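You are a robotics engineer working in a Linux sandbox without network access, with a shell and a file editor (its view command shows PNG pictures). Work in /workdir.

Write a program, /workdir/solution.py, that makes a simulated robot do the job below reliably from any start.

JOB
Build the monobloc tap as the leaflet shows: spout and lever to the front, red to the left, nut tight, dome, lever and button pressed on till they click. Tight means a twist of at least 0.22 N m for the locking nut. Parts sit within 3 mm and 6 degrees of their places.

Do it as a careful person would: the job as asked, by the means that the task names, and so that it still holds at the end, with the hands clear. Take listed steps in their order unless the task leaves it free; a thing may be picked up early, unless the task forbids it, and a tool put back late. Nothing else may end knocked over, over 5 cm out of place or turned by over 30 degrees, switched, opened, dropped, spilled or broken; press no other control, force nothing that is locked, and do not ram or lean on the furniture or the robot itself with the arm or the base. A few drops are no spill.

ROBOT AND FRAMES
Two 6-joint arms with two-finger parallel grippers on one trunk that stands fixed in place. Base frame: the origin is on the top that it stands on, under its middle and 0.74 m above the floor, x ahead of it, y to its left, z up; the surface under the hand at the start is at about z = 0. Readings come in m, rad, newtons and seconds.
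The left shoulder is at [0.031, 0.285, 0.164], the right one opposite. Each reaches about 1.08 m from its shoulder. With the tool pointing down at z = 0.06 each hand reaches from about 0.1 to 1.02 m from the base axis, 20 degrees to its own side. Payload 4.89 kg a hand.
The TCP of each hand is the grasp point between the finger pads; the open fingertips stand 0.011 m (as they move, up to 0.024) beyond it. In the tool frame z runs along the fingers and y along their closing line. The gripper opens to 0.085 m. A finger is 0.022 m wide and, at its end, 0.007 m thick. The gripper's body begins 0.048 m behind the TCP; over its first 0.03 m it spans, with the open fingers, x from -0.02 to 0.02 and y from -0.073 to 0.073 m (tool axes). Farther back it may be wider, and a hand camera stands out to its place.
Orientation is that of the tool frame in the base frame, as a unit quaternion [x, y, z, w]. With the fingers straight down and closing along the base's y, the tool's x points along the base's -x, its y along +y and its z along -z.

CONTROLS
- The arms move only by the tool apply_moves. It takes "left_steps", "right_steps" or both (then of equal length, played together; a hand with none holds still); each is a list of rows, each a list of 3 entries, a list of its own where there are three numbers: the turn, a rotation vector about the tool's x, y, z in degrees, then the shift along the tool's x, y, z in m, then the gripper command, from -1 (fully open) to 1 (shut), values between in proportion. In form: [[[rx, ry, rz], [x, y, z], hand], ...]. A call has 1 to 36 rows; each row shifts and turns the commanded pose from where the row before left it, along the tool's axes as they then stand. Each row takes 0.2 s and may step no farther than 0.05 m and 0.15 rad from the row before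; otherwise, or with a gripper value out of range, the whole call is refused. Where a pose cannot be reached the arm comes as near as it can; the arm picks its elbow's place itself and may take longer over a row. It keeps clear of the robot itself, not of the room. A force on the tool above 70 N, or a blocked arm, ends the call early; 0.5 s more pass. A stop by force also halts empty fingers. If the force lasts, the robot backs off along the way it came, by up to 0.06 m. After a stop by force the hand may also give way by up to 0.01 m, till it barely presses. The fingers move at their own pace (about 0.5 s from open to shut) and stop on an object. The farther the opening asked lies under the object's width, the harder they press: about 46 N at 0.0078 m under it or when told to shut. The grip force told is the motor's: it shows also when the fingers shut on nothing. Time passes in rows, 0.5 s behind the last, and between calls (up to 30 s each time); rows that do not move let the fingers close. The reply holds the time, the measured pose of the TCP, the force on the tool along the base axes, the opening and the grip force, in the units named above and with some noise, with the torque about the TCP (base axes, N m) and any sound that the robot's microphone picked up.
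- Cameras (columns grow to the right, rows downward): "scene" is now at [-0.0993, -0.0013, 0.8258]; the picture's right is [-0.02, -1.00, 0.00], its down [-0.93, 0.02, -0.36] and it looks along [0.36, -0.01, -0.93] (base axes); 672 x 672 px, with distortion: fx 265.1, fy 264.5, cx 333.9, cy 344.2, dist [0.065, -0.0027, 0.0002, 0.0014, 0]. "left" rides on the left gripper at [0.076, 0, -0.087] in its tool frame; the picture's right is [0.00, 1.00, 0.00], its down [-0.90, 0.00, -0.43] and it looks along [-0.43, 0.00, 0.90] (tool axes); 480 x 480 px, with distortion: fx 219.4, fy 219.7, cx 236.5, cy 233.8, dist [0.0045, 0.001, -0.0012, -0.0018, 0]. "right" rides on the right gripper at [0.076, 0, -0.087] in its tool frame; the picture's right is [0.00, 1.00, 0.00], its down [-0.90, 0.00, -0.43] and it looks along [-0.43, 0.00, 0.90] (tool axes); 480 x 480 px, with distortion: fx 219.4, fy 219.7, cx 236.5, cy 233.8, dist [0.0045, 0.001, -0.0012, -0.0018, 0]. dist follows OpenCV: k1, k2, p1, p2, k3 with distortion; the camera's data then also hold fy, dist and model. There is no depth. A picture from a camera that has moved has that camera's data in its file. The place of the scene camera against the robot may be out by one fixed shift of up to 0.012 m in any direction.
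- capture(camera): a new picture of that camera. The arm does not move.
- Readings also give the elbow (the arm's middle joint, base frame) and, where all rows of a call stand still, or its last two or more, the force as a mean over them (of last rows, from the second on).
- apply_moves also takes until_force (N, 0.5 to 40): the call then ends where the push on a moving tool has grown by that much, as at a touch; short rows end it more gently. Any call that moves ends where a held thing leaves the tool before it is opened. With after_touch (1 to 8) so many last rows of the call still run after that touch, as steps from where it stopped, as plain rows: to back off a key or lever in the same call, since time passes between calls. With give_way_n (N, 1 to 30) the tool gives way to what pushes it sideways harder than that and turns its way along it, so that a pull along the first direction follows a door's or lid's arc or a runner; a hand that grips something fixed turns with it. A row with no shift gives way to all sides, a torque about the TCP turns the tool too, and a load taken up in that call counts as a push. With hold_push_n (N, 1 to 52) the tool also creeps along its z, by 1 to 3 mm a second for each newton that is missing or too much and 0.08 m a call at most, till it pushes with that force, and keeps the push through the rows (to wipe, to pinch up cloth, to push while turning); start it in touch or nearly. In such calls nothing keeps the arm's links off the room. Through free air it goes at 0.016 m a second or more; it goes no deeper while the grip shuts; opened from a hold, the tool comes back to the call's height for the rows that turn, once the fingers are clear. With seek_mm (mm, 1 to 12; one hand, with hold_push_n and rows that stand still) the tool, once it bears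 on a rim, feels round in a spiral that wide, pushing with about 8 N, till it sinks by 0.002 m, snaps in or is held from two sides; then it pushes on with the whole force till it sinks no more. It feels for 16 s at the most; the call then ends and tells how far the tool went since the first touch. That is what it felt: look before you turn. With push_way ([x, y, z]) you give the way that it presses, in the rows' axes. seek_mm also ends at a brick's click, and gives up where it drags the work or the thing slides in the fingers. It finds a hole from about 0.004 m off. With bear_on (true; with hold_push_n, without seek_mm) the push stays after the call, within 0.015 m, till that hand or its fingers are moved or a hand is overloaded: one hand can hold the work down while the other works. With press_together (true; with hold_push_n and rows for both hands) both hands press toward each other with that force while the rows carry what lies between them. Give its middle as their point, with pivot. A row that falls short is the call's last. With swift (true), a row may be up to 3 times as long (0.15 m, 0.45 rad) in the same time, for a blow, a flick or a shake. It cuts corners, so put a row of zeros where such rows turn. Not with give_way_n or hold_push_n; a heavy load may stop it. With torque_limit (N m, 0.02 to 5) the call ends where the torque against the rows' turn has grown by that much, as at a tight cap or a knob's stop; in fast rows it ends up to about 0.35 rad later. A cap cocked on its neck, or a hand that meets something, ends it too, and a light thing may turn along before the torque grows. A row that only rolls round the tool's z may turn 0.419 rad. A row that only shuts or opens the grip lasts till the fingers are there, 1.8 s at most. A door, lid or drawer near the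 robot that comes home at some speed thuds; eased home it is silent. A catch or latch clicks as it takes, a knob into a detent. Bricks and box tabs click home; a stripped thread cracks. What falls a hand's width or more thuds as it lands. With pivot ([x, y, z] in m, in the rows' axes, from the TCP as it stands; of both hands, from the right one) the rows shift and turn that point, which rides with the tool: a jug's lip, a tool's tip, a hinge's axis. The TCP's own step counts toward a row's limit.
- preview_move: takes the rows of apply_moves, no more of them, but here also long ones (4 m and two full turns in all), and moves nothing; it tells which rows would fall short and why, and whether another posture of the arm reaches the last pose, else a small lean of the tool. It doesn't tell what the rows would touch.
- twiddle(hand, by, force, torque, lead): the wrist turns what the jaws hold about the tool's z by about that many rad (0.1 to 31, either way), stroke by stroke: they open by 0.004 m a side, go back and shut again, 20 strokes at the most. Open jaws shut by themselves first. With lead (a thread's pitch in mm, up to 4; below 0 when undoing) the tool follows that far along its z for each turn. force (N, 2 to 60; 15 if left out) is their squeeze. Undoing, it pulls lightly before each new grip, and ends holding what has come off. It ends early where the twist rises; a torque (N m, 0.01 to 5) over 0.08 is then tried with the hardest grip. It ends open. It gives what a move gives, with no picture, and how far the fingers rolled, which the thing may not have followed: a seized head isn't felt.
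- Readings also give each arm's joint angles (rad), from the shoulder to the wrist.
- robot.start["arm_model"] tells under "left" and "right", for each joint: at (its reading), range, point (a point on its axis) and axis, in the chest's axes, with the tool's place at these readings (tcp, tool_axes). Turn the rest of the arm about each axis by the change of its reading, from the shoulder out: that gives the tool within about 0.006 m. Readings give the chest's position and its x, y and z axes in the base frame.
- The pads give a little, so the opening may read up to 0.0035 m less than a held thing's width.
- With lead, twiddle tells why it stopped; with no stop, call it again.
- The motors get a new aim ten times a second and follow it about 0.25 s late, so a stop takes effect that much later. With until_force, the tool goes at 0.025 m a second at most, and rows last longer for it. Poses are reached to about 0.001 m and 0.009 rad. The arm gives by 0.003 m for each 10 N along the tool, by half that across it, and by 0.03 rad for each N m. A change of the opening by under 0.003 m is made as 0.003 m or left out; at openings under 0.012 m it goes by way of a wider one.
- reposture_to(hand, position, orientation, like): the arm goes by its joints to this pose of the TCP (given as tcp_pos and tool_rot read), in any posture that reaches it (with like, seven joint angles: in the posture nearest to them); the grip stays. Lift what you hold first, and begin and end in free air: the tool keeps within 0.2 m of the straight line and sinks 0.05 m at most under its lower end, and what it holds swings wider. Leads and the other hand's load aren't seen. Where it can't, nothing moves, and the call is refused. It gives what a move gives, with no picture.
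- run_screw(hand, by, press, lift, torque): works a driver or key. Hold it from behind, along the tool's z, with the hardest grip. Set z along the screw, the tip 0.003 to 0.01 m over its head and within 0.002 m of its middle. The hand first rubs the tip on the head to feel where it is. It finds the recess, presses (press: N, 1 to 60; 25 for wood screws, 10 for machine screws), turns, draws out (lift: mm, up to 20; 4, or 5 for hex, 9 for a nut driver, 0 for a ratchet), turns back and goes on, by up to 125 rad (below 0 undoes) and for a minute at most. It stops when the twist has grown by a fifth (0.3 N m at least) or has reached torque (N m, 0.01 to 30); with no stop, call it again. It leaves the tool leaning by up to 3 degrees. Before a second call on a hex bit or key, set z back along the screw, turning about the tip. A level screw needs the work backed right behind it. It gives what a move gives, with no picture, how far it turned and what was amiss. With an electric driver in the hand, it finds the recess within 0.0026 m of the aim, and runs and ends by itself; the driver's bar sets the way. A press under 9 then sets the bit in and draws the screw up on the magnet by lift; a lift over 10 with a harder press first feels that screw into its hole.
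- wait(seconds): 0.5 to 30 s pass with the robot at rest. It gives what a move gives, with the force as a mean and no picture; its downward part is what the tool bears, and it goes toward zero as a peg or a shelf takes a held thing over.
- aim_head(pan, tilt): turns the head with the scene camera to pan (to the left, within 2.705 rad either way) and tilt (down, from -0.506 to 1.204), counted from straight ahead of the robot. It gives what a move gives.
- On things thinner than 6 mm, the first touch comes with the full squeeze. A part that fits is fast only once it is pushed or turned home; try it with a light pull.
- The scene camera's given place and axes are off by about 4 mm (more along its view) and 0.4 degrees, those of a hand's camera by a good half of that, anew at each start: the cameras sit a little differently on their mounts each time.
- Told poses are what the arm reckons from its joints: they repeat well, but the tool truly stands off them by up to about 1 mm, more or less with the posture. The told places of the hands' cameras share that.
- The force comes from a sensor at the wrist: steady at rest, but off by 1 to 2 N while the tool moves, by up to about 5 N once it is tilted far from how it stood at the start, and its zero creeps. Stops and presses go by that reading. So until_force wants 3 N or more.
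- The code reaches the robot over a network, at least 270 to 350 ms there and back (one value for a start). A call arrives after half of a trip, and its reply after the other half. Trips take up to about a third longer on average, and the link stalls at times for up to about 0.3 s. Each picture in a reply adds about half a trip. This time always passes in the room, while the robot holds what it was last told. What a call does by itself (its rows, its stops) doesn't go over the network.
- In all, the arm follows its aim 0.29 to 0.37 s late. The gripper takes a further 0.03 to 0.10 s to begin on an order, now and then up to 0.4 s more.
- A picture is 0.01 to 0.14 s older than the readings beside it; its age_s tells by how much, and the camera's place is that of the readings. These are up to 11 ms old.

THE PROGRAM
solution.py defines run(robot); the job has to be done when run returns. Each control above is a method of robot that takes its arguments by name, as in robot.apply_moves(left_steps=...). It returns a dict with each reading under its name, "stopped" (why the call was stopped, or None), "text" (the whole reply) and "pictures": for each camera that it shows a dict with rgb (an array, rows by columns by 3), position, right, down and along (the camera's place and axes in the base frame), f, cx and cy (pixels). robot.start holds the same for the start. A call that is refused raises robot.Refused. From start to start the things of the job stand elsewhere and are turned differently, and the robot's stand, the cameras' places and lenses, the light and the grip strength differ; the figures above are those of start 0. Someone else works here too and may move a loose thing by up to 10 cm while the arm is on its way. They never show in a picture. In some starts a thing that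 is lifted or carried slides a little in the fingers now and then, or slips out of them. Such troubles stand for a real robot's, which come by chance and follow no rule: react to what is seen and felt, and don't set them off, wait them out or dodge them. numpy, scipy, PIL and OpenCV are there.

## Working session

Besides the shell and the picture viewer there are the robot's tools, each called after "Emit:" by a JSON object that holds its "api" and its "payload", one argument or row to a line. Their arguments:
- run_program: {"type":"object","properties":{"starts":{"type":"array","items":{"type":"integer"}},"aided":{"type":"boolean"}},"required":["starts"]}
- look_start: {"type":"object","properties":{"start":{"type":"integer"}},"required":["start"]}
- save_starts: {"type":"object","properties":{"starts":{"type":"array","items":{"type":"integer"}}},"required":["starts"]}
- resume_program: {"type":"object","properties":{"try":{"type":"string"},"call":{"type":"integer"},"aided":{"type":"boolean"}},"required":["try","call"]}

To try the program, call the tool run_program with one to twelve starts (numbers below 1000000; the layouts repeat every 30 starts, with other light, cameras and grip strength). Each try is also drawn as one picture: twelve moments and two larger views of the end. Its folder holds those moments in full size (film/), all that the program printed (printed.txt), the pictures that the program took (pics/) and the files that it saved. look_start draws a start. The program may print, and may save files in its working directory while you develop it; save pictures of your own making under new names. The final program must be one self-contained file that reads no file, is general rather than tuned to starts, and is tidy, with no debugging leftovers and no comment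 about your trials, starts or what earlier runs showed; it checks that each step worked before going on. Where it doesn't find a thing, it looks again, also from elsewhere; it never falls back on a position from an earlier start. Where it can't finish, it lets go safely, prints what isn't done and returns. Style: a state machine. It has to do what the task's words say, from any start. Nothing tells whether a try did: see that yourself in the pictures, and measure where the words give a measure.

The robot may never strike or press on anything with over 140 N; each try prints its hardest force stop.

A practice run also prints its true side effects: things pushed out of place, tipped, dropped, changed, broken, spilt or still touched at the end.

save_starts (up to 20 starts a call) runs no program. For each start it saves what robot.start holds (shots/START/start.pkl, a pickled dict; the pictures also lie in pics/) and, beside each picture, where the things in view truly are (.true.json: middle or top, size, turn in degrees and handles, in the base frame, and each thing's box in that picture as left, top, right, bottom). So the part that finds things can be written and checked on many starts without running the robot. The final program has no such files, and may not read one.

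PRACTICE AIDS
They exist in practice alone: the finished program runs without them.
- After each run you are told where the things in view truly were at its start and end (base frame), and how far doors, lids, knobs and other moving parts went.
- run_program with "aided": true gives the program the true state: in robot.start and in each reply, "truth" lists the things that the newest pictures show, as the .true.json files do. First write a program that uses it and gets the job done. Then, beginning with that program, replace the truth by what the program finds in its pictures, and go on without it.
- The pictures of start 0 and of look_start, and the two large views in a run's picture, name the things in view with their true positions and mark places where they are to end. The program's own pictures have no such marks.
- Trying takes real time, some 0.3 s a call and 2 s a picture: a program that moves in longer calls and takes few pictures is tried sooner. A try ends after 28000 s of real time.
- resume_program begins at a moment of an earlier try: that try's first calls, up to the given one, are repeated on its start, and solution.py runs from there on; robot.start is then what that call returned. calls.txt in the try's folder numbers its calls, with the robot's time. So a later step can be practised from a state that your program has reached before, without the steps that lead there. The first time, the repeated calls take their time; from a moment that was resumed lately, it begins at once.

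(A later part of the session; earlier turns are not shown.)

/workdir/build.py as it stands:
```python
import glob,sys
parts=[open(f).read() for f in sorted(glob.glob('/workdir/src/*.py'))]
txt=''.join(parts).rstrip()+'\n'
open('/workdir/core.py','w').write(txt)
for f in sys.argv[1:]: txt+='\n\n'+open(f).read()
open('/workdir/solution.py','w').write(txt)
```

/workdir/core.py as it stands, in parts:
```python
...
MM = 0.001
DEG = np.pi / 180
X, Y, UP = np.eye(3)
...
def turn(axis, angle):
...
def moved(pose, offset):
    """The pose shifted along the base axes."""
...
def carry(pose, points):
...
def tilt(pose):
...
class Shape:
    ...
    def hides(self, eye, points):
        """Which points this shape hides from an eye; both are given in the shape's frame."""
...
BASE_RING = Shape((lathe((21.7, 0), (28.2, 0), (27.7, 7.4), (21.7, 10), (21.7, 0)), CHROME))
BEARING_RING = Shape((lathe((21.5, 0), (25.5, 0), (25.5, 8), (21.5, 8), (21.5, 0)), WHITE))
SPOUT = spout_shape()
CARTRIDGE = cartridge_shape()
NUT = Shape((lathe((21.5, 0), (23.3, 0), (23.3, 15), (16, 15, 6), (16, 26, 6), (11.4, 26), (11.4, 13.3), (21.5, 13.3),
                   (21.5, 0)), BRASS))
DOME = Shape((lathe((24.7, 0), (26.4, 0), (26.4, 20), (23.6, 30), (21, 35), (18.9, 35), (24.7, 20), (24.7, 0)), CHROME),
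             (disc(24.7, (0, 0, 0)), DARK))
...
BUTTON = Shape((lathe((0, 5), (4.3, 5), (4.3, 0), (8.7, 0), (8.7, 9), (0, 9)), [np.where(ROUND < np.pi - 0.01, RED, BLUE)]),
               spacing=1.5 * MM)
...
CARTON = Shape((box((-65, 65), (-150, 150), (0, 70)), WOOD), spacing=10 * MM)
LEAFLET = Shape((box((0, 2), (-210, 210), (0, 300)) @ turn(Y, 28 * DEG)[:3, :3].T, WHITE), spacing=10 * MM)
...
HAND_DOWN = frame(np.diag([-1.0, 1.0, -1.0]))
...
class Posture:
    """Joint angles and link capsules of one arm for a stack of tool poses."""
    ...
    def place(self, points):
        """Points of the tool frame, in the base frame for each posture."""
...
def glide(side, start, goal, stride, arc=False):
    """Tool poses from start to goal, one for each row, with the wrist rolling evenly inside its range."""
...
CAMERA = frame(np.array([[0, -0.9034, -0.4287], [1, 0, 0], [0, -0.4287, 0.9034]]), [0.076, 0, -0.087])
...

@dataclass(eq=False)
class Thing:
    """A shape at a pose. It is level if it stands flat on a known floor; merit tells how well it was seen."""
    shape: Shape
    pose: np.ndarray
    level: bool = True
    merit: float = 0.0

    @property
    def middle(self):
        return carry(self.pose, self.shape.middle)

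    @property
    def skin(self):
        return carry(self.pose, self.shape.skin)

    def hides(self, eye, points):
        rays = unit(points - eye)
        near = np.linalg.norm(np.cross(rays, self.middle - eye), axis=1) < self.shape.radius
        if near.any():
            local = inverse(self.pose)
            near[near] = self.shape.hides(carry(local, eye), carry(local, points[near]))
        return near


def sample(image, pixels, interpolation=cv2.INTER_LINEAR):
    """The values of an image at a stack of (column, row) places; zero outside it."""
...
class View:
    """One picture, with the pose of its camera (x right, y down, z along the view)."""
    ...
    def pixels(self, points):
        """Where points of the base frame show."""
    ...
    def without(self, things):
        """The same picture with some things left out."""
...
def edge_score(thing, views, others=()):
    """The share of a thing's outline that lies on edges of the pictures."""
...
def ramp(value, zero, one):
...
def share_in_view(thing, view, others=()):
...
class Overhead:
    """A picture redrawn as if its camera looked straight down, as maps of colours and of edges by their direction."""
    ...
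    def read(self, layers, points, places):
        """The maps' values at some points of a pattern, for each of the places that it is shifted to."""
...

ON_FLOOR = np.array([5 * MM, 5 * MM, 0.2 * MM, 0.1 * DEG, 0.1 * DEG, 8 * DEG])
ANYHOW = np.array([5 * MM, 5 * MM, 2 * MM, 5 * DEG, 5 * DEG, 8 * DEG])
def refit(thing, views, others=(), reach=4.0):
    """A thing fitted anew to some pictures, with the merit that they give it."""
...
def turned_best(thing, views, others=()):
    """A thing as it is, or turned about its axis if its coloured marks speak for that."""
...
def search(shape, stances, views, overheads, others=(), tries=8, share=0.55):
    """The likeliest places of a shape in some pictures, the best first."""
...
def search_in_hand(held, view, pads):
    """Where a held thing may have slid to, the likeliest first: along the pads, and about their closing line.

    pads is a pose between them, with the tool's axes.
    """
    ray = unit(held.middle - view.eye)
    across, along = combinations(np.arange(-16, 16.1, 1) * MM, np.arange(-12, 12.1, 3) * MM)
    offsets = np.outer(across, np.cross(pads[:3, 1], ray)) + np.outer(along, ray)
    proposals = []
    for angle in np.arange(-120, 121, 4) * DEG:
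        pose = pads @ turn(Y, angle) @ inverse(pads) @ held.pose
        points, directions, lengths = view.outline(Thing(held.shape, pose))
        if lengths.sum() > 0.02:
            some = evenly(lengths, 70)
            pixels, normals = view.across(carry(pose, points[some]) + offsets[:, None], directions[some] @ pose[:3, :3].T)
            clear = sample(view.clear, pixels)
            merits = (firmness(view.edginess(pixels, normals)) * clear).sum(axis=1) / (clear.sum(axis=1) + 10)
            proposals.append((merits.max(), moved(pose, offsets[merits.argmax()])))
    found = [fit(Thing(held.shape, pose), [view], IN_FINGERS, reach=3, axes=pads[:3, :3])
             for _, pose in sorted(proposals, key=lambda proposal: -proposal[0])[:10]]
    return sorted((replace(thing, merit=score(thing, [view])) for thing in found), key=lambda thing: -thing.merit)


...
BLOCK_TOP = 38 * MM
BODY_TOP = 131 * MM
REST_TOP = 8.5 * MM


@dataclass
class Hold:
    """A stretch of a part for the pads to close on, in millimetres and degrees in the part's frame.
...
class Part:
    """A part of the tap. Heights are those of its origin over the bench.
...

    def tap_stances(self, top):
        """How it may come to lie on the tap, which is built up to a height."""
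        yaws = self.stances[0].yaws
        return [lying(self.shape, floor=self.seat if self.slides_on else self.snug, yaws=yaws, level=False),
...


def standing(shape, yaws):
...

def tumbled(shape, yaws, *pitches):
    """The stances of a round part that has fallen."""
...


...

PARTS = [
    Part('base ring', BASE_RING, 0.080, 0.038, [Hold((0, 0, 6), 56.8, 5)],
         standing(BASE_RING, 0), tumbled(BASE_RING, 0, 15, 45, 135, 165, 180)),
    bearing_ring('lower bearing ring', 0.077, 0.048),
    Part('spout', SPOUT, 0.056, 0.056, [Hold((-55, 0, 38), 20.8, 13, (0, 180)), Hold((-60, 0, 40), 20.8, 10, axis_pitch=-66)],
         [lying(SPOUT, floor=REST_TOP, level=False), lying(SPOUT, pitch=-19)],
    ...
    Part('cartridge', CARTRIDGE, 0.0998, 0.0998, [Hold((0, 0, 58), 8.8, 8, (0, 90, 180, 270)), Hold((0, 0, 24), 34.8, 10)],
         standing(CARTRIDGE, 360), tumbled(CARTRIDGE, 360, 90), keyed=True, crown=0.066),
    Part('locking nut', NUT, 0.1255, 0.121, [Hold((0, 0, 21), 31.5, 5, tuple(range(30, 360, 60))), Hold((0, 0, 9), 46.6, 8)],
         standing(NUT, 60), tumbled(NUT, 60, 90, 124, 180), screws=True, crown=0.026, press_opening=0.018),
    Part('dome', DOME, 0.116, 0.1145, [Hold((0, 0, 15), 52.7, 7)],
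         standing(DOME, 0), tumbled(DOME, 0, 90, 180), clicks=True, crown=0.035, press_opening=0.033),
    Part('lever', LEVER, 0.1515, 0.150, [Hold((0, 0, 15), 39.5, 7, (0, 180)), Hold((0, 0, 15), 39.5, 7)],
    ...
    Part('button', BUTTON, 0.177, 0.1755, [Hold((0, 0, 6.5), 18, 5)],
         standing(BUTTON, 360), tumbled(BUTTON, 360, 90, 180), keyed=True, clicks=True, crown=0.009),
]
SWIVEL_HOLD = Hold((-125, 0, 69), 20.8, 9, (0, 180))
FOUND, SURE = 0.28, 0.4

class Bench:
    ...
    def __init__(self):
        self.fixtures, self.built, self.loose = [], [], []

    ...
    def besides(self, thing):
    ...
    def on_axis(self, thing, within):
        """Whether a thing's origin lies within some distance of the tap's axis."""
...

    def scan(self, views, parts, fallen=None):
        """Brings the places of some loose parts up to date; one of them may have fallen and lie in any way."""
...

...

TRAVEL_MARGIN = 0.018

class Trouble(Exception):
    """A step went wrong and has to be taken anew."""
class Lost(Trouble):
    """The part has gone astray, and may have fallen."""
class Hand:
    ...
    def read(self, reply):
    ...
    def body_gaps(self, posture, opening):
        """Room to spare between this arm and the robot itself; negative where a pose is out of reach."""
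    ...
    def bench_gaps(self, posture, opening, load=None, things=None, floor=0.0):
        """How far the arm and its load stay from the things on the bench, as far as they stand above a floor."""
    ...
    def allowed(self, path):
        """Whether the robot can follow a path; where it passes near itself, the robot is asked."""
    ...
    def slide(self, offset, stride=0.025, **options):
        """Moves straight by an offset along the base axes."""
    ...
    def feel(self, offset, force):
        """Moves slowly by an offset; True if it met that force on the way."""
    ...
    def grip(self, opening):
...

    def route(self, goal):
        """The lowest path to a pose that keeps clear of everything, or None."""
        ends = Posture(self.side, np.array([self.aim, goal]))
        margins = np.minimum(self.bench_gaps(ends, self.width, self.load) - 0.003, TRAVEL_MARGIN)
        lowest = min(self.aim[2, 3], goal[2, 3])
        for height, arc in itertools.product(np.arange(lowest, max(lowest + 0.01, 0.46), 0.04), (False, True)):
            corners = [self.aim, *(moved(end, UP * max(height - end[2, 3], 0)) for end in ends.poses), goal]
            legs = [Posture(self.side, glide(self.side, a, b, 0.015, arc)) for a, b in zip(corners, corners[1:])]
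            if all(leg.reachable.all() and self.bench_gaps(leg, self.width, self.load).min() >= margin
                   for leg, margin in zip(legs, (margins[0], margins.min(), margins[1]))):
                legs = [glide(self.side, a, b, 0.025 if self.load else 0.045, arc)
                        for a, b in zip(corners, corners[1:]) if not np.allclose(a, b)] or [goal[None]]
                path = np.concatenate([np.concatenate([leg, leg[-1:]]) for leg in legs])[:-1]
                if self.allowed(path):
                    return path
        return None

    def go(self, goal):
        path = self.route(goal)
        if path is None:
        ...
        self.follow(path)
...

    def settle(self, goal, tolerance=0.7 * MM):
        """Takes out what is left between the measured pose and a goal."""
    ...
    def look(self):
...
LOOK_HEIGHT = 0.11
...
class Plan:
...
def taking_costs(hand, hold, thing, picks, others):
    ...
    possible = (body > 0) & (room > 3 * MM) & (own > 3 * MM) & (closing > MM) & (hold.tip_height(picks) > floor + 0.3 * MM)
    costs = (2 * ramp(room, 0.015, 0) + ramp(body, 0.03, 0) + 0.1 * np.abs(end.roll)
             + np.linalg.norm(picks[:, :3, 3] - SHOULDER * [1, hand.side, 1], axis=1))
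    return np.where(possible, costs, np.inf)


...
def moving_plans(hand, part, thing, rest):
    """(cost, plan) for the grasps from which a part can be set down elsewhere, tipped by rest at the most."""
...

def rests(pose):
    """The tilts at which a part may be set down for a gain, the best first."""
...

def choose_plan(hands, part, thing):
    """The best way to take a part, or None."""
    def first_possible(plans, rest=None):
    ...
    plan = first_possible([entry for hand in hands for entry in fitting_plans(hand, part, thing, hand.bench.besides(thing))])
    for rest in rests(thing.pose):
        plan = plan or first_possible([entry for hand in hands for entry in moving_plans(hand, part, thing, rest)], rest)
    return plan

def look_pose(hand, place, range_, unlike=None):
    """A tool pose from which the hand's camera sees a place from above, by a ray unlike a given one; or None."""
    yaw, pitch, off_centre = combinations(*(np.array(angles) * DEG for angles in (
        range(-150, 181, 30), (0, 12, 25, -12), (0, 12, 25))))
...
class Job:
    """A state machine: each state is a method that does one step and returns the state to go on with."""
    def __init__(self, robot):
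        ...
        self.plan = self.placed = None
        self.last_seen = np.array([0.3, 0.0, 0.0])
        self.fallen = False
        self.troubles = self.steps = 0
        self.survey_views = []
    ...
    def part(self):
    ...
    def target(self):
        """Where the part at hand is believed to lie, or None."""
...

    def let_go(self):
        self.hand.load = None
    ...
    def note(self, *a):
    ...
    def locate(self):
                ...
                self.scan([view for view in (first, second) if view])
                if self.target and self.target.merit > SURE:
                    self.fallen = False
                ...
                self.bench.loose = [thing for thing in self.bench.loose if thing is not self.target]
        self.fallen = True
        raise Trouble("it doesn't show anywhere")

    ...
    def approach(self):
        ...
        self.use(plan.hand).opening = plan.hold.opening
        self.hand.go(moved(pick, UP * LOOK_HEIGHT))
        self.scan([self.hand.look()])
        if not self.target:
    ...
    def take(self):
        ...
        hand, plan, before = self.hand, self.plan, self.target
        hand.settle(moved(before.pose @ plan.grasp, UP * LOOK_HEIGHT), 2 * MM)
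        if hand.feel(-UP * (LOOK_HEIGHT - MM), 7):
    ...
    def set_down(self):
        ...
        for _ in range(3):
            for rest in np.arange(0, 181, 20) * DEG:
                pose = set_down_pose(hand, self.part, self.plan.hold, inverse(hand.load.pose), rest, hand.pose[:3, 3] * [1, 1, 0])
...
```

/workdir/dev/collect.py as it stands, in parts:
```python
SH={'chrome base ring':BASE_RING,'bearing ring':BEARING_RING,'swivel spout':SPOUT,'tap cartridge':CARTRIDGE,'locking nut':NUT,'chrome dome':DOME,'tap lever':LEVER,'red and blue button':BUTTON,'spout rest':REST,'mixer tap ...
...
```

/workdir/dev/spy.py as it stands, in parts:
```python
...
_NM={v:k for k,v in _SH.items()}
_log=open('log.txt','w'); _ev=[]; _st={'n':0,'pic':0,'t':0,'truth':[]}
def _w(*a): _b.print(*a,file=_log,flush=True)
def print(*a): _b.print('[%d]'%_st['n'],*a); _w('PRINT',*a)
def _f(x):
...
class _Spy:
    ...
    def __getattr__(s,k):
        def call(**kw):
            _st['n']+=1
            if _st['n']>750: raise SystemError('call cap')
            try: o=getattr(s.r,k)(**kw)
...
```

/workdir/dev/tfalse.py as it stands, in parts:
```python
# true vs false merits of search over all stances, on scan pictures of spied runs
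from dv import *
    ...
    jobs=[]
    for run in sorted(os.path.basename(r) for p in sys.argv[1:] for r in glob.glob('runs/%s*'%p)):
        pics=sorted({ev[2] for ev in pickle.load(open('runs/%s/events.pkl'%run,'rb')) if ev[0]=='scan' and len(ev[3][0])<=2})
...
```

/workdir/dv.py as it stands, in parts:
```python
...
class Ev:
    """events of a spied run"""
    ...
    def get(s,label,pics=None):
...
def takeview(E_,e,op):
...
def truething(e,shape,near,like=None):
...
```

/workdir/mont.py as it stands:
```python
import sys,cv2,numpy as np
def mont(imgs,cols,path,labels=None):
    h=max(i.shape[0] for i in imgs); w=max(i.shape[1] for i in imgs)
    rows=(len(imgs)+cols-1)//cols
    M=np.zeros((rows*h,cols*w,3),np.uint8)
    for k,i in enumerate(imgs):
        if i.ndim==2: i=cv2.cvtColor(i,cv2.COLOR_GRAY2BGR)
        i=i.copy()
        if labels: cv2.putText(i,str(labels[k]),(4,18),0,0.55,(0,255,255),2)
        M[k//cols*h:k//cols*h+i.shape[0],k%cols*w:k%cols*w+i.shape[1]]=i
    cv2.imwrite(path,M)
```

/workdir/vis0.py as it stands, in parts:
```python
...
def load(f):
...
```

View /workdir/v/a.png

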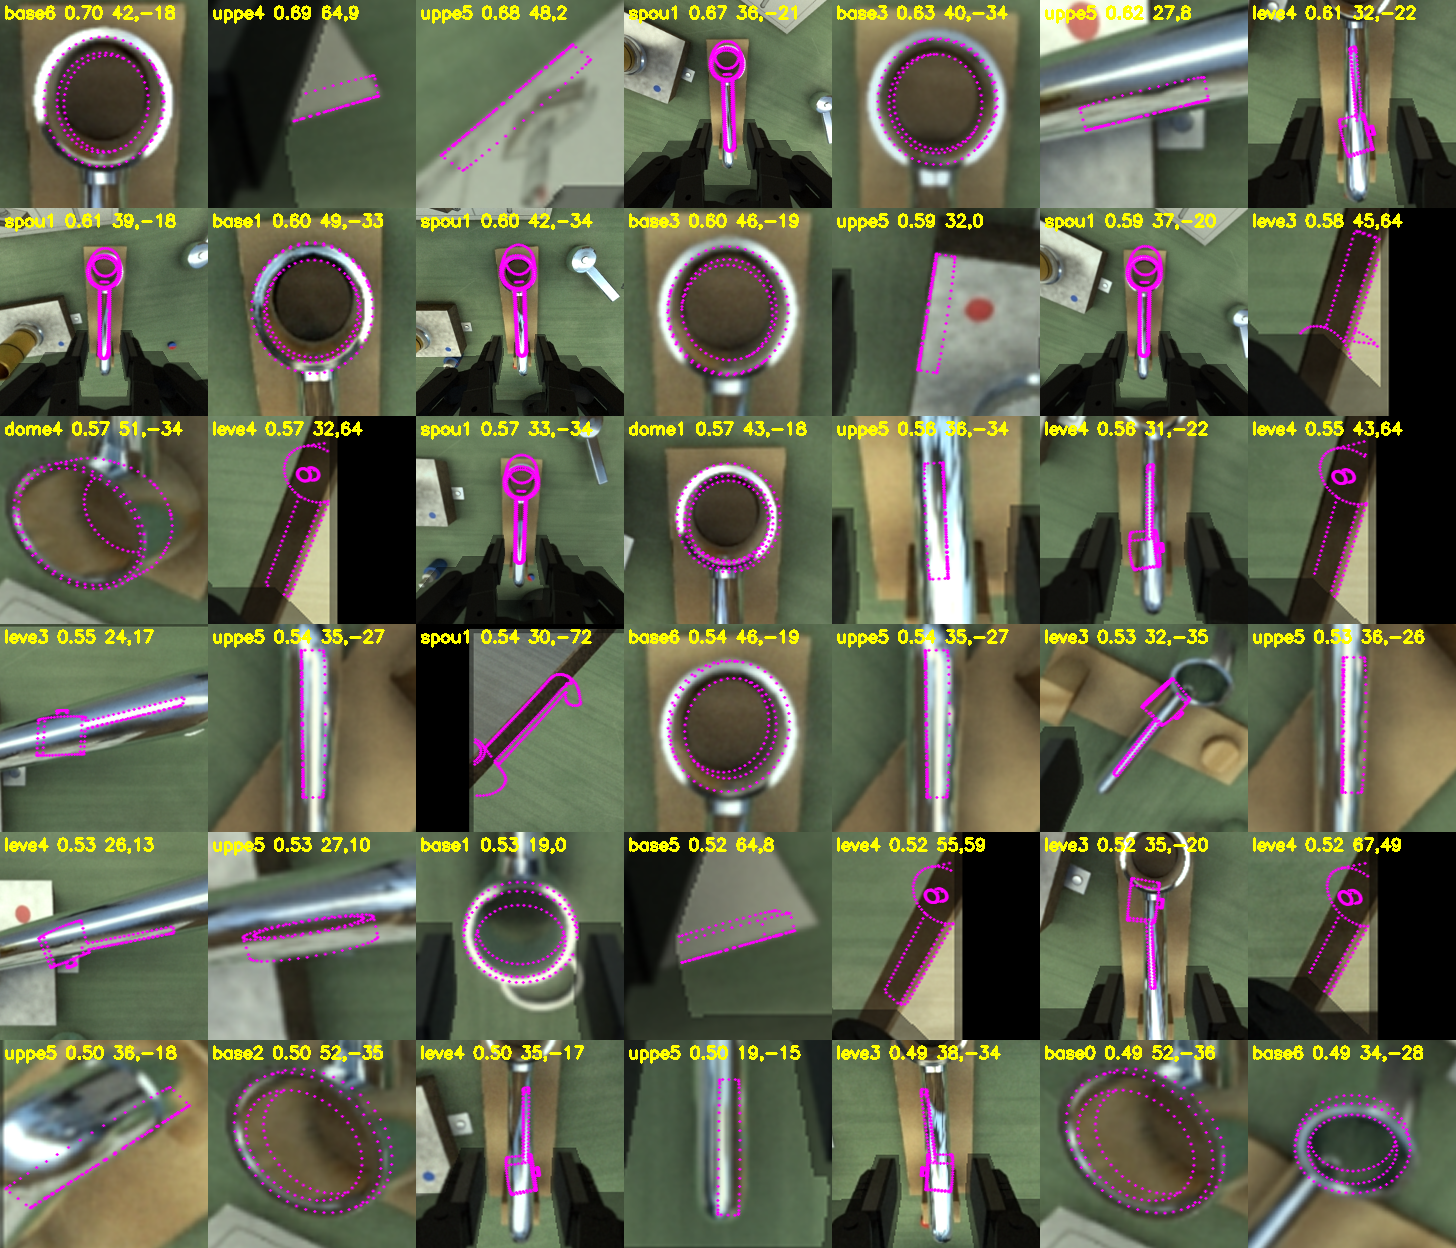

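```bash
cd /workdir && cat > /tmp/a.py <<'E'
from dv import *
import json
ims=[];L=[]
for n in (0,3,4,8):
    st=pickle.load(open('shots/%d/start.pkl'%n,'rb')); v=View(st['pictures']['scene'])
    T=json.load(open(glob.glob('shots/%d/pics/*scene.true.json'%n)[0])); T=T if isinstance(T,list) else T.get('things',T)
    xs=np.arange(.95,-.35,-.003); ys=np.arange(1.0,-1.0,-.003)
    P=np.stack(np.broadcast_arrays(xs[:,None],ys,0*ys),-1); im=np.clip(sample(v.rgb,v.pixels(P)),0,255).astype(np.uint8)[...,::-1].copy()
    for x in np.arange(-.2,.9,.2): cv2.line(im,(0,int((.95-x)/.003)),(12,int((.95-x)/.003)),(0,255,255)); cv2.putText(im,'%.1f'%x,(14,int((.95-x)/.003)+4),0,.4,(0,255,255))
    for y in np.arange(-.8,.9,.2): cv2.line(im,(int((1-y)/.003),0),(int((1-y)/.003),im.shape[0]),(0,160,160)); cv2.putText(im,'%.1f'%y,(int((1-y)/.003),im.shape[0]-4),0,.4,(0,255,255))
    ims.append(im); L.append(n)
mont(ims,2,'v/a.png',L)
import collections
Q=collections.defaultdict(list)
for n in range(30):
    T=json.load(open(glob.glob('shots/%d/pics/*scene.true.json'%n)[0])); T=T if isinstance(T,list) else T.get('things',T)
    for t in T:
        if t['name'] in SH: Q[t['name']].append(t['centre'][:2])
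for k,v in Q.items(): print(k,np.min(v,0).round(2),np.max(v,0).round(2))
E
./py /tmp/a.py
```

```text
chrome base ring [ 0.06 -0.16] [0.53 0.35]
bearing ring [ 0.08 -0.2 ] [0.58 0.52]
swivel spout [ 0.25 -0.34] [ 0.43 -0.09]
tap cartridge [ 0.11 -0.26] [0.56 0.36]
locking nut [0.18 0.07] [0.48 0.33]
chrome dome [0.23 0.16] [0.57 0.45]
tap lever [ 0.26 -0.49] [ 0.52 -0.18]
red and blue button [ 0.11 -0.45] [ 0.51 -0.17]
leaflet [ 0.52 -0.18] [0.66 0.03]
spout rest [ 0.26 -0.34] [ 0.43 -0.09]
mixer tap carton [ 0.56 -0.56] [ 0.66 -0.36]
```

View /workdir/v/a.png

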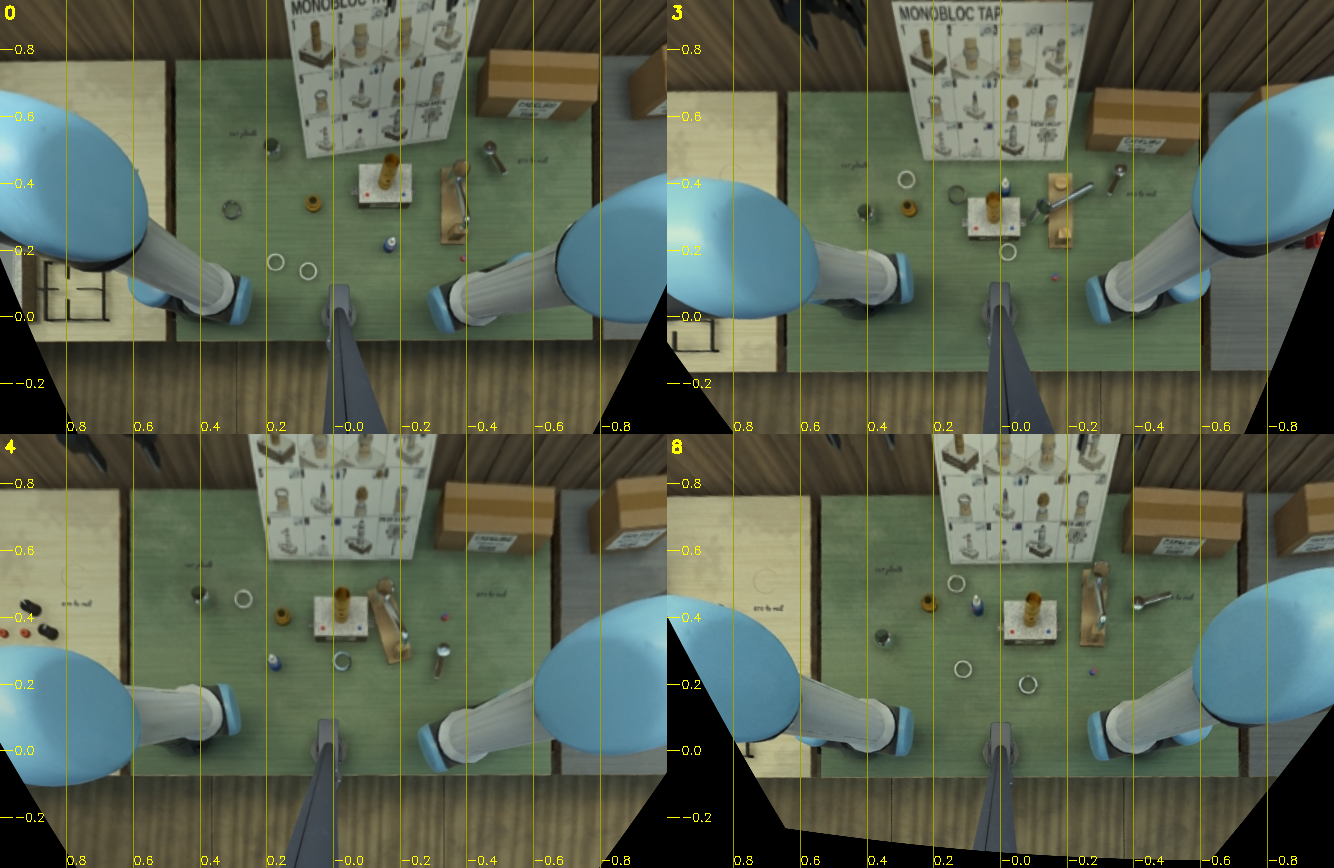

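```bash
cd /workdir && cat > dev/ttake.py <<'E'
from dv import *
import collections
G=collections.defaultdict(list)
for run in sorted(os.path.basename(r) for p in sys.argv[1:] for r in glob.glob('runs/%s*'%p)):
    E_=Ev(run)
    for e in E_.get('take'):
        b,t=e['a'][:2]; part=[p for p in PARTS if p.name==e['part']][0]; v=takeview(E_,e,part.holds[0].opening)
        others=[o for o in e['bench'] if np.linalg.norm(o.middle-b.middle)>1e-6]
        tr=truething(e,b.shape,b.middle); d=np.linalg.norm(np.array(tr['centre'])-b.middle) if tr else 1
        sh=share_in_view(b,v,others); es=edge_score(t,[v],others)
        if d>.006 or sh<.5: print(run,e['pic'],e['part'],'off %.0f share %.2f edge %.2f merit %.2f'%(d/MM,sh,es,t.merit))
        else:
            G[e['part'][-4:]].append(es)
            rng=np.random.default_rng(e['pic'])
            for k in range(2):
                a=rng.uniform(0,6.3); f=refit(replace(b,pose=moved(b.pose,rng.uniform(.012,.04)*np.array([np.cos(a),np.sin(a),0]))),[v],others,reach=6)
                if share_in_view(f,v,others)>.4: G[e['part'][-4:]+' off'].append(edge_score(f,[v],others))
for k in sorted(G): print(k,len(G[k]),np.percentile(G[k],[0,10,50,90,100]).round(2))
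E
./py dev/ttake.py 019 020 | grep -v "start0 .* button"
```

```text
019_start1 106 dome off 127 share 0.44 edge 0.19 merit 0.12
019_start1 109 dome off 127 share 0.44 edge 0.17 merit 0.10
019_start1 112 dome off 127 share 0.44 edge 0.16 merit 0.09
019_start1 115 dome off 127 share 0.44 edge 0.22 merit 0.13
019_start1 118 dome off 127 share 0.44 edge 0.18 merit 0.11
019_start1 121 dome off 127 share 0.44 edge 0.17 merit 0.10
019_start1 124 dome off 127 share 0.44 edge 0.21 merit 0.12
019_start1 127 dome off 127 share 0.44 edge 0.21 merit 0.12
019_start1 130 dome off 127 share 0.44 edge 0.21 merit 0.13
019_start1 133 dome off 127 share 0.44 edge 0.17 merit 0.10
019_start1 136 dome off 127 share 0.44 edge 0.19 merit 0.11
019_start1 139 dome off 127 share 0.44 edge 0.15 merit 0.08
019_start1 142 dome off 127 share 0.44 edge 0.17 merit 0.10
019_start1 145 dome off 127 share 0.44 edge 0.16 merit 0.10
019_start1 148 dome off 127 share 0.44 edge 0.23 merit 0.14
019_start1 151 dome off 127 share 0.44 edge 0.22 merit 0.14
019_start1 154 dome off 127 share 0.44 edge 0.16 merit 0.09
019_start1 157 dome off 127 share 0.44 edge 0.18 merit 0.12
019_start1 160 dome off 127 share 0.44 edge 0.20 merit 0.12
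019_start1 163 dome off 127 share 0.44 edge 0.20 merit 0.11
019_start1 166 dome off 127 share 0.44 edge 0.18 merit 0.11
019_start1 169 dome off 127 share 0.44 edge 0.20 merit 0.13
020_start0 48 dome off 80 share 1.00 edge 0.05 merit 0.03
020_start3 20 spout off 6 share 0.90 edge 0.56 merit 0.51
020_start5 21 spout off 6 share 0.88 edge 0.51 merit 0.46
020_start5 32 upper bearing ring off 55 share 1.00 edge 0.05 merit 0.01
 nut 8 [0.6  0.64 0.69 0.71 0.73]
 nut off 16 [0.03 0.05 0.09 0.12 0.15]
dome 25 [0.33 0.37 0.51 0.57 0.63]
dome off 50 [0.05 0.07 0.13 0.24 0.5 ]
ever 7 [0.59 0.61 0.65 0.72 0.73]
ever off 14 [0.04 0.07 0.17 0.27 0.32]
idge 9 [0.43 0.43 0.5  0.59 0.65]
idge off 18 [0.03 0.05 0.06 0.19 0.29]
pout 9 [0.56 0.56 0.65 0.71 0.74]
pout off 18 [0.04 0.07 0.15 0.22 0.25]
ring 28 [0.36 0.52 0.69 0.76 0.79]
ring off 56 [0.02 0.04 0.07 0.17 0.25]
tton 10 [0.43 0.46 0.58 0.64 0.66]
tton off 16 [0.03 0.04 0.06 0.12 0.19]
```

```bash
cd /workdir && cat > ed.py <<'E'
def sub(f,a,b,n=1):
    f=f if '/' in f else __import__('glob').glob('/workdir/src/%s*'%f)[0]
    s=open(f).read(); assert s.count(a)>=1,(f,a); assert n!=1 or s.count(a)==1,('many',f,a)
    open(f,'w').write(s.replace(a,b))
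def between(f,a,b,new):
    f=f if '/' in f else __import__('glob').glob('/workdir/src/%s*'%f)[0]
    s=open(f).read(); i=s.index(a); j=s.index(b,i) if b else len(s); open(f,'w').write(s[:i]+new+s[j:])
E
cat > /tmp/e.py <<'E'
from ed import *
# --- stances
between('35','@dataclass\nclass Stance','ON_FLOOR =','''@dataclass
class Stance:
    """A way for a shape to lie: its pose over the origin, and the span of yaws to try for it, in degrees.

    If it is propped, the shape can lie so only on or against another thing.
    """
    pose: np.ndarray
    yaws: float
    level: bool
    propped: bool


def lying(shape, roll=0, pitch=0, floor=0.0, yaws=360, level=True, propped=False):
    """The stance of a shape that is tipped by some degrees and set down on a floor."""
    pose = turn(X, roll * DEG) @ turn(Y, pitch * DEG)
    pose = moved(pose, UP * (floor - carry(pose, shape.skin)[:, 2].min()))
    return Stance(pose, yaws, level and roll % 180 == pitch % 180 == 0, propped or floor > 0)


''')
sub('35',"np.arange(-16, 16.1, 1) * MM","np.arange(-24, 24.1, 1) * MM")
between('40','def tumbled(','PARTS = [','''def tumbled(shape, yaws, pitches, leanings=()):
    """The stances of a round part that has fallen: on a fixture, tipped over, or leaning on something."""
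    return [lying(shape, floor=BLOCK_TOP, yaws=yaws), lying(shape, floor=REST_TOP, yaws=yaws),
            *(lying(shape, pitch=pitch, yaws=360 if pitch % 180 else yaws) for pitch in pitches),
            *(lying(shape, pitch=pitch, propped=True) for pitch in leanings)]


def bearing_ring(name, snug, seat):
    return Part(name, BEARING_RING, snug, seat, [Hold((0, 0, 6), 50.8, 5)],
                standing(BEARING_RING, 0), tumbled(BEARING_RING, 0, [90], [15, 45, 70]))


''')
sub('40','tumbled(BASE_RING, 0, 15, 45, 135, 165, 180)','tumbled(BASE_RING, 0, [90], [15, 45, 70])')
sub('40','tumbled(CARTRIDGE, 360, 90)','tumbled(CARTRIDGE, 360, [90])')
sub('40','tumbled(NUT, 60, 90, 124, 180)','tumbled(NUT, 60, [90, 124, 180], [20])')
sub('40','tumbled(DOME, 0, 90, 180)','tumbled(DOME, 0, [90, 180], [20])')
sub('40','tumbled(BUTTON, 360, 90, 180)','tumbled(BUTTON, 360, [90, 180])')
sub('40','''    def tap_stances(self, top):''','''    @property
    def rests(self):
        """The tilts at which it may be let go: those from which it rights itself, and lying on its side."""
        steady = np.arctan2(self.shape.high[1], self.shape.middle[2]) - 20 * DEG
        return [*np.linspace(0, steady, int(steady / (15 * DEG)) + 1), 90 * DEG]

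    def tap_stances(self, top):''')
sub('40',"self.fixtures, self.built, self.loose = [], [], []","self.fixtures, self.built, self.loose, self.ruled_out = [], [], [], []")
between('40','    def scan(self',None,'''    def plausible(self, thing):
        """Whether a thing lies on this bench, and not just where the fingers have found nothing."""
        return abs(thing.middle[1] - self.fixtures[0].middle[1]) < HALF_WIDTH and not any(
            other.shape is thing.shape and np.linalg.norm(other.middle - thing.middle) < 4 * MM
            and other.pose[:3, 2] @ thing.pose[:3, 2] > 0.98 for other in self.ruled_out)

    def hunt(self, part, views, known):
        """Candidates for a part that has fallen among some known things and may lie in any way."""
        solid = self.fixtures + self.built
        views = [view.without(self.printed + known) for view in views]
        props, found = cKDTree(np.vstack([thing.skin for thing in solid + known])), []
        overheads = [Overhead(view) for view in views]
        for stance in part.tap_stances(self.tap_top):
            things = search(part.shape, [stance], views, overheads, solid, tries=4, share=0.3)
            found += [thing for thing in things if self.on_axis(thing, 0.02)]
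        views = [view.without(self.built) for view in views]
        overheads = [Overhead(view) for view in views]
        for stance in part.stances + part.odd_stances:
            things = search(part.shape, [stance], views, overheads, solid, tries=5, share=0.45)
            found += [thing for thing in things if not stance.propped or props.query(thing.skin)[0].min() < 4 * MM]
        return found

    def scan(self, views, parts, fallen=None):
        """Brings the places of some loose parts up to date; one of them may have fallen."""
        tracked = []
        for thing in self.loose:
            others = self.besides(thing)
            useful = [view for view in views
                      if np.linalg.norm(thing.middle - view.eye) < 0.4 and share_in_view(thing, view, others) > 0.55]
            tracked.append(turned_best(refit(thing, useful, others), useful, others) if useful else thing)

        wanted, fresh, overheads = [part.shape for part in parts], [], []
        for part in {part.shape: part for part in parts}.values():
            if sum(thing.shape is part.shape and thing.merit > SURE for thing in tracked) < wanted.count(part.shape):
                overheads = overheads or [Overhead(view.without(self.printed)) for view in views]
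                fresh += search(part.shape, part.stances, views, overheads, self.fixtures + self.built)
        if fallen:
            known = [thing for thing in tracked if thing.shape is not fallen.shape and thing.merit > FOUND]
            fresh += self.hunt(fallen, views, known)

        def rank(thing):
            followed = thing in tracked and not (fallen and thing.shape is fallen.shape)
            return thing.merit + thing.shape.radius + 0.1 * followed + 0.05 * thing.level + 0.03 * (tilt(thing.pose) < 0.1)

        self.loose, free = [], [view.without([]) for view in views]
        for thing in sorted(filter(self.plausible, tracked + fresh), key=rank, reverse=True):
            shares = [(share_in_view(thing, whole), share_in_view(thing, rest)) for whole, rest in zip(views, free)]
            taken = any(whole > 0.3 for whole, _ in shares) and all(rest < 0.6 * whole or whole <= 0.3 for whole, rest in shares)
            near = any(np.linalg.norm(thing.middle - other.middle) < 0.015 for other in self.loose)
            if thing.merit > FOUND and thing.shape in wanted and not taken and not near:
                wanted.remove(thing.shape)
                self.loose.append(thing)
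                free = [view.without([thing]) for view in free]


''')
sub('40','''    @property
    def tap_top(self):''','''    @property
    def printed(self):
        """The things that bear pictures of parts."""
        return [thing for thing in self.fixtures if thing.shape in (LEAFLET, CARTON)]

    @property
    def tap_top(self):''')
sub('40',"REST_TOP = 8.5 * MM\n","REST_TOP = 8.5 * MM\nHALF_WIDTH = 0.585\n")
sub('40',"FOUND, SURE = 0.28, 0.4","FOUND, SURE = 0.26, 0.4")
# --- route
between('50',"    def route(self, goal):","    def go(self",'''    def route(self, goal):
        """The lowest path to a pose that keeps clear of everything, or None."""
        ends = Posture(self.side, np.array([self.aim, goal]))
        end_gaps, lowest = self.bench_gaps(ends, self.width, self.load), min(self.aim[2, 3], goal[2, 3])
        heights = np.arange(lowest, max(lowest + 0.01, 0.46), 0.04)
        for wanted, height, arc in itertools.product(TRAVEL_MARGINS, heights, (False, True)):
            margins = np.minimum(end_gaps - 3 * MM, wanted)
            corners = [self.aim, *(moved(end, UP * max(height - end[2, 3], 0)) for end in ends.poses), goal]
            legs = [Posture(self.side, glide(self.side, a, b, 0.015, arc)) for a, b in zip(corners, corners[1:])]
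            if all(leg.reachable.all() and self.bench_gaps(leg, self.width, self.load).min() >= margin
                   for leg, margin in zip(legs, (margins[0], margins.min(), margins[1]))):
                legs = [glide(self.side, a, b, 0.025 if self.load else 0.045, arc)
                        for a, b in zip(corners, corners[1:]) if not np.allclose(a, b)] or [goal[None]]
                path = np.concatenate([np.concatenate([leg, leg[-1:]]) for leg in legs])[:-1]
                if self.allowed(path):
                    return path
        return None

''')
sub('50',"TRAVEL_MARGIN = 0.018","TRAVEL_MARGINS = (0.018, 0.005)")
# --- plan
sub('55','''    costs = (2 * ramp(room, 0.015, 0) + ramp(body, 0.03, 0) + 0.1 * np.abs(end.roll)
''','''    eyes = way.place(CAMERA[None, :3, 3])[:, 0]
    blind = np.any([other.hides(thing.middle, eyes) for other in others], axis=0).reshape(4, -1).mean(axis=0)
    costs = (2 * ramp(room, 0.015, 0) + ramp(body, 0.03, 0) + 0.1 * np.abs(end.roll) + blind
''')
between('55','def rests(pose):','def choose_plan','')
sub('55','''    for rest in rests(thing.pose):
        plan = plan or first_possible([entry for hand in hands for entry in moving_plans(hand, part, thing, rest)], rest)
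''','''    for rest in part.rests:
        if plan is None and rest < max(tilt(thing.pose) - 25 * DEG, DEG):
            plan = first_possible([entry for hand in hands for entry in moving_plans(hand, part, thing, rest)], rest)
''')
# --- job
sub('60',"for rest in np.arange(0, 181, 20) * DEG:","for rest in (*self.part.rests, 135 * DEG, np.pi):")
sub('60',"if self.target and self.target.merit > SURE:","if self.target and self.target.merit > FOUND + 0.03:")
sub('60','''        self.fallen = True
        raise Trouble("it doesn't show anywhere")''','''        self.fallen, self.bench.ruled_out = True, []
        raise Trouble("it doesn't show anywhere")''')
between('60','''        hand.settle(moved(before.pose @ plan.grasp, UP * LOOK_HEIGHT), 2 * MM)''','''        off_centre =''','''        others = self.bench.besides(before)
        hand.settle(moved(before.pose @ plan.grasp, UP * LOOK_HEIGHT), 2 * MM)
        if hand.feel(-UP * (LOOK_HEIGHT - MM), 7):
            self.miss(before, 'the fingers met something on the way down')
        view = hand.look()
        thing = refit(before, [view], others, reach=6)
        self.note('take', before, thing, view)
        if edge_score(thing, [view], others) < 0.27 or np.linalg.norm(thing.middle - before.middle) > 6 * MM:
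            if share_in_view(before, view, others) > 0.4 and np.linalg.norm(before.middle - self.doubted) > 4 * MM:
                self.doubted = before.middle
                hand.slide(UP * LOOK_HEIGHT)
                return self.approach
            thing = before
        pick = thing.pose @ plan.grasp
        hand.settle(pick)
        hand.grip(max(plan.hold.width - 9, 0) * MM)
        if abs(hand.width / MM - plan.hold.width + 1) > 3:
            hand.grip(plan.hold.opening)
            self.miss(before, "the fingers didn't close on it")
''')
sub('60','''        self.hand.go(moved(pick, UP * LOOK_HEIGHT))
''','''        self.hand.go(moved(pick, UP * LOOK_HEIGHT))
''')
sub('60','''    def let_go(self):''','''    def miss(self, thing, why):
        """Gives up a belief about where the part lies."""
        self.bench.loose.remove(thing)
        self.bench.ruled_out.append(thing)
        raise Lost(why)

    def let_go(self):''')
sub('60',"        self.last_seen = np.array([0.3, 0.0, 0.0])\n","        self.last_seen, self.doubted = np.array([0.3, 0.0, 0.0]), np.zeros(3)\n")
sub('60',"""        self.fallen = False
        return self.approach if self.todo""","""        self.fallen, self.bench.ruled_out = False, []
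        return self.approach if self.todo""")
sub('/workdir/dev/spy.py',"_st['n']>750","_st['n']>_CAP")
sub('/workdir/dev/spy.py',"_log=open(","_CAP=750\n_log=open(")
E
./py /tmp/e.py && cat > dev/drop.py <<'E'
# practice only: drops each part once on purpose, to exercise finding and righting
_CAP=1250
_bring=Job.bring; _dropped=set()
def _dropping(self):
    h=self.hand
    if self.part.name in _dropped or self.part.name=='upper bearing ring': return _bring(self)
    _dropped.add(self.part.name)
    rng=np.random.default_rng(int(abs(self.robot.start['left_tcp_pos'][0]*1e6+self.robot.start['pictures']['scene']['f']*1e3))+len(_dropped))
    pitch=rng.choice([30,50,70,90,110])*DEG
    for k in range(200):
        spot=np.array([rng.uniform(.25,.48),h.side*rng.uniform(-.05,.3),rng.uniform(.08,.16)+.06*(self.part.shape is SPOUT)])
        if cKDTree(np.vstack([o.skin for o in self.bench])[:,:2]).query(spot[:2])[0]<(.03 if k<150 else 0): continue
        pose=moved(turn(UP,rng.uniform(-3.1,3.1))@turn(Y,pitch*(1 if k<100 else .6))@HAND_DOWN,spot); P=Posture(h.side,pose)
        if h.body_gaps(P,.085)[0]>.01 and h.bench_gaps(P,.085,h.load)[0]>.03 and h.route(pose) is not None: break
    else: return _bring(self)
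    h.go(pose); h.load=None; h.grip(.085); _w('DROPPED',self.part.name,'pitch %.0f'%(180-tilt(pose)/DEG),_f(spot))
    raise Lost('dropped on purpose')
Job.bring=_dropping
E
python3 build.py dev/spy.py dev/drop.py && ./py dev/tplan.py 2>&1 | cut -c1-260
```

```text
start0 | ring l 13/0 | ring l -60/0 | spou l 180/0 | ring l -34/0 | cart r MOVE 94/10 3.4s | nut l -32/0 | dome l -10/0 | leve r 24/0 | butt r MOVE -148/30 1.3s
start1 | ring l -4/0 | ring r 40/0 | spou r 170/0 | ring l MOVE -64/20 1.5s | cart l -117/0 | nut l -83/0 | dome l 12/0 | leve r 142/0 | butt r MOVE 12/10 1.0s
start3 | ring l -1/0 | ring r 12/0 | spou r -62/19 | ring l -4/0 | cart l -73/0 | nut l 18/0 | dome l MOVE 0/10 1.8s | leve r -26/0 | butt r 122/0
start10 | ring l -16/0 | ring l -8/0 | spou r 179/0 | ring l MOVE 39/20 | cart l 6/0 | nut l 23/0 | dome l 13/0 | leve r -7/0 | butt r -53/0
start12 | ring l MOVE 143/30 | ring l -27/0 | spou r 169/0 | ring r 109/0 | cart l MOVE -111/10 3.7s | nut l -60/0 | dome l MOVE 7/20 2.0s | leve r 97/0 | butt r MOVE 27/10 1.5s
start15 | ring l MOVE -35/10 1.1s | ring r 19/0 | spou r 141/0 | ring l -39/0 | cart l MOVE -95/10 3.9s | nut l -23/0 | dome l 1/0 | leve r 15/0 | butt r MOVE 21/20 1.8s
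start18 | ring r 31/0 | ring r -1/0 | spou r -169/0 | ring l MOVE -28/10 | cart r 131/0 | nut l -34/0 | dome l -25/0 | leve r -119/0 | butt r MOVE -169/30 1.1s
start21 | ring l MOVE -89/20 1.2s | ring r 29/0 | spou r 168/0 | ring l MOVE -52/10 1.5s | cart l 15/0 | nut l 6/0 | dome l MOVE -41/20 2.2s | leve r 178/0 | butt r MOVE 62/30 1.5s
start27 | ring r 46/0 | ring l -33/0 | spou r 159/0 | ring l MOVE -90/30 | cart l 12/0 | nut l -47/0 | dome l -10/0 | leve r MOVE 36/10 2.7s | butt r MOVE -15/20 1.4s
start29 | ring l -53/0 | ring l -31/0 | spou r -163/0 | ring l MOVE 9/10 | cart r -22/0 | nut l -36/0 | dome l -10/0 | leve r -35/0 | butt r MOVE 33/20 1.4s
start5 | ring l -19/0 | ring l -51/0 | spou r -139/19 | ring l -11/0 | cart l -117/0 | nut l 6/0 | dome l 15/0 | leve r 26/0 | butt r -168/0
```

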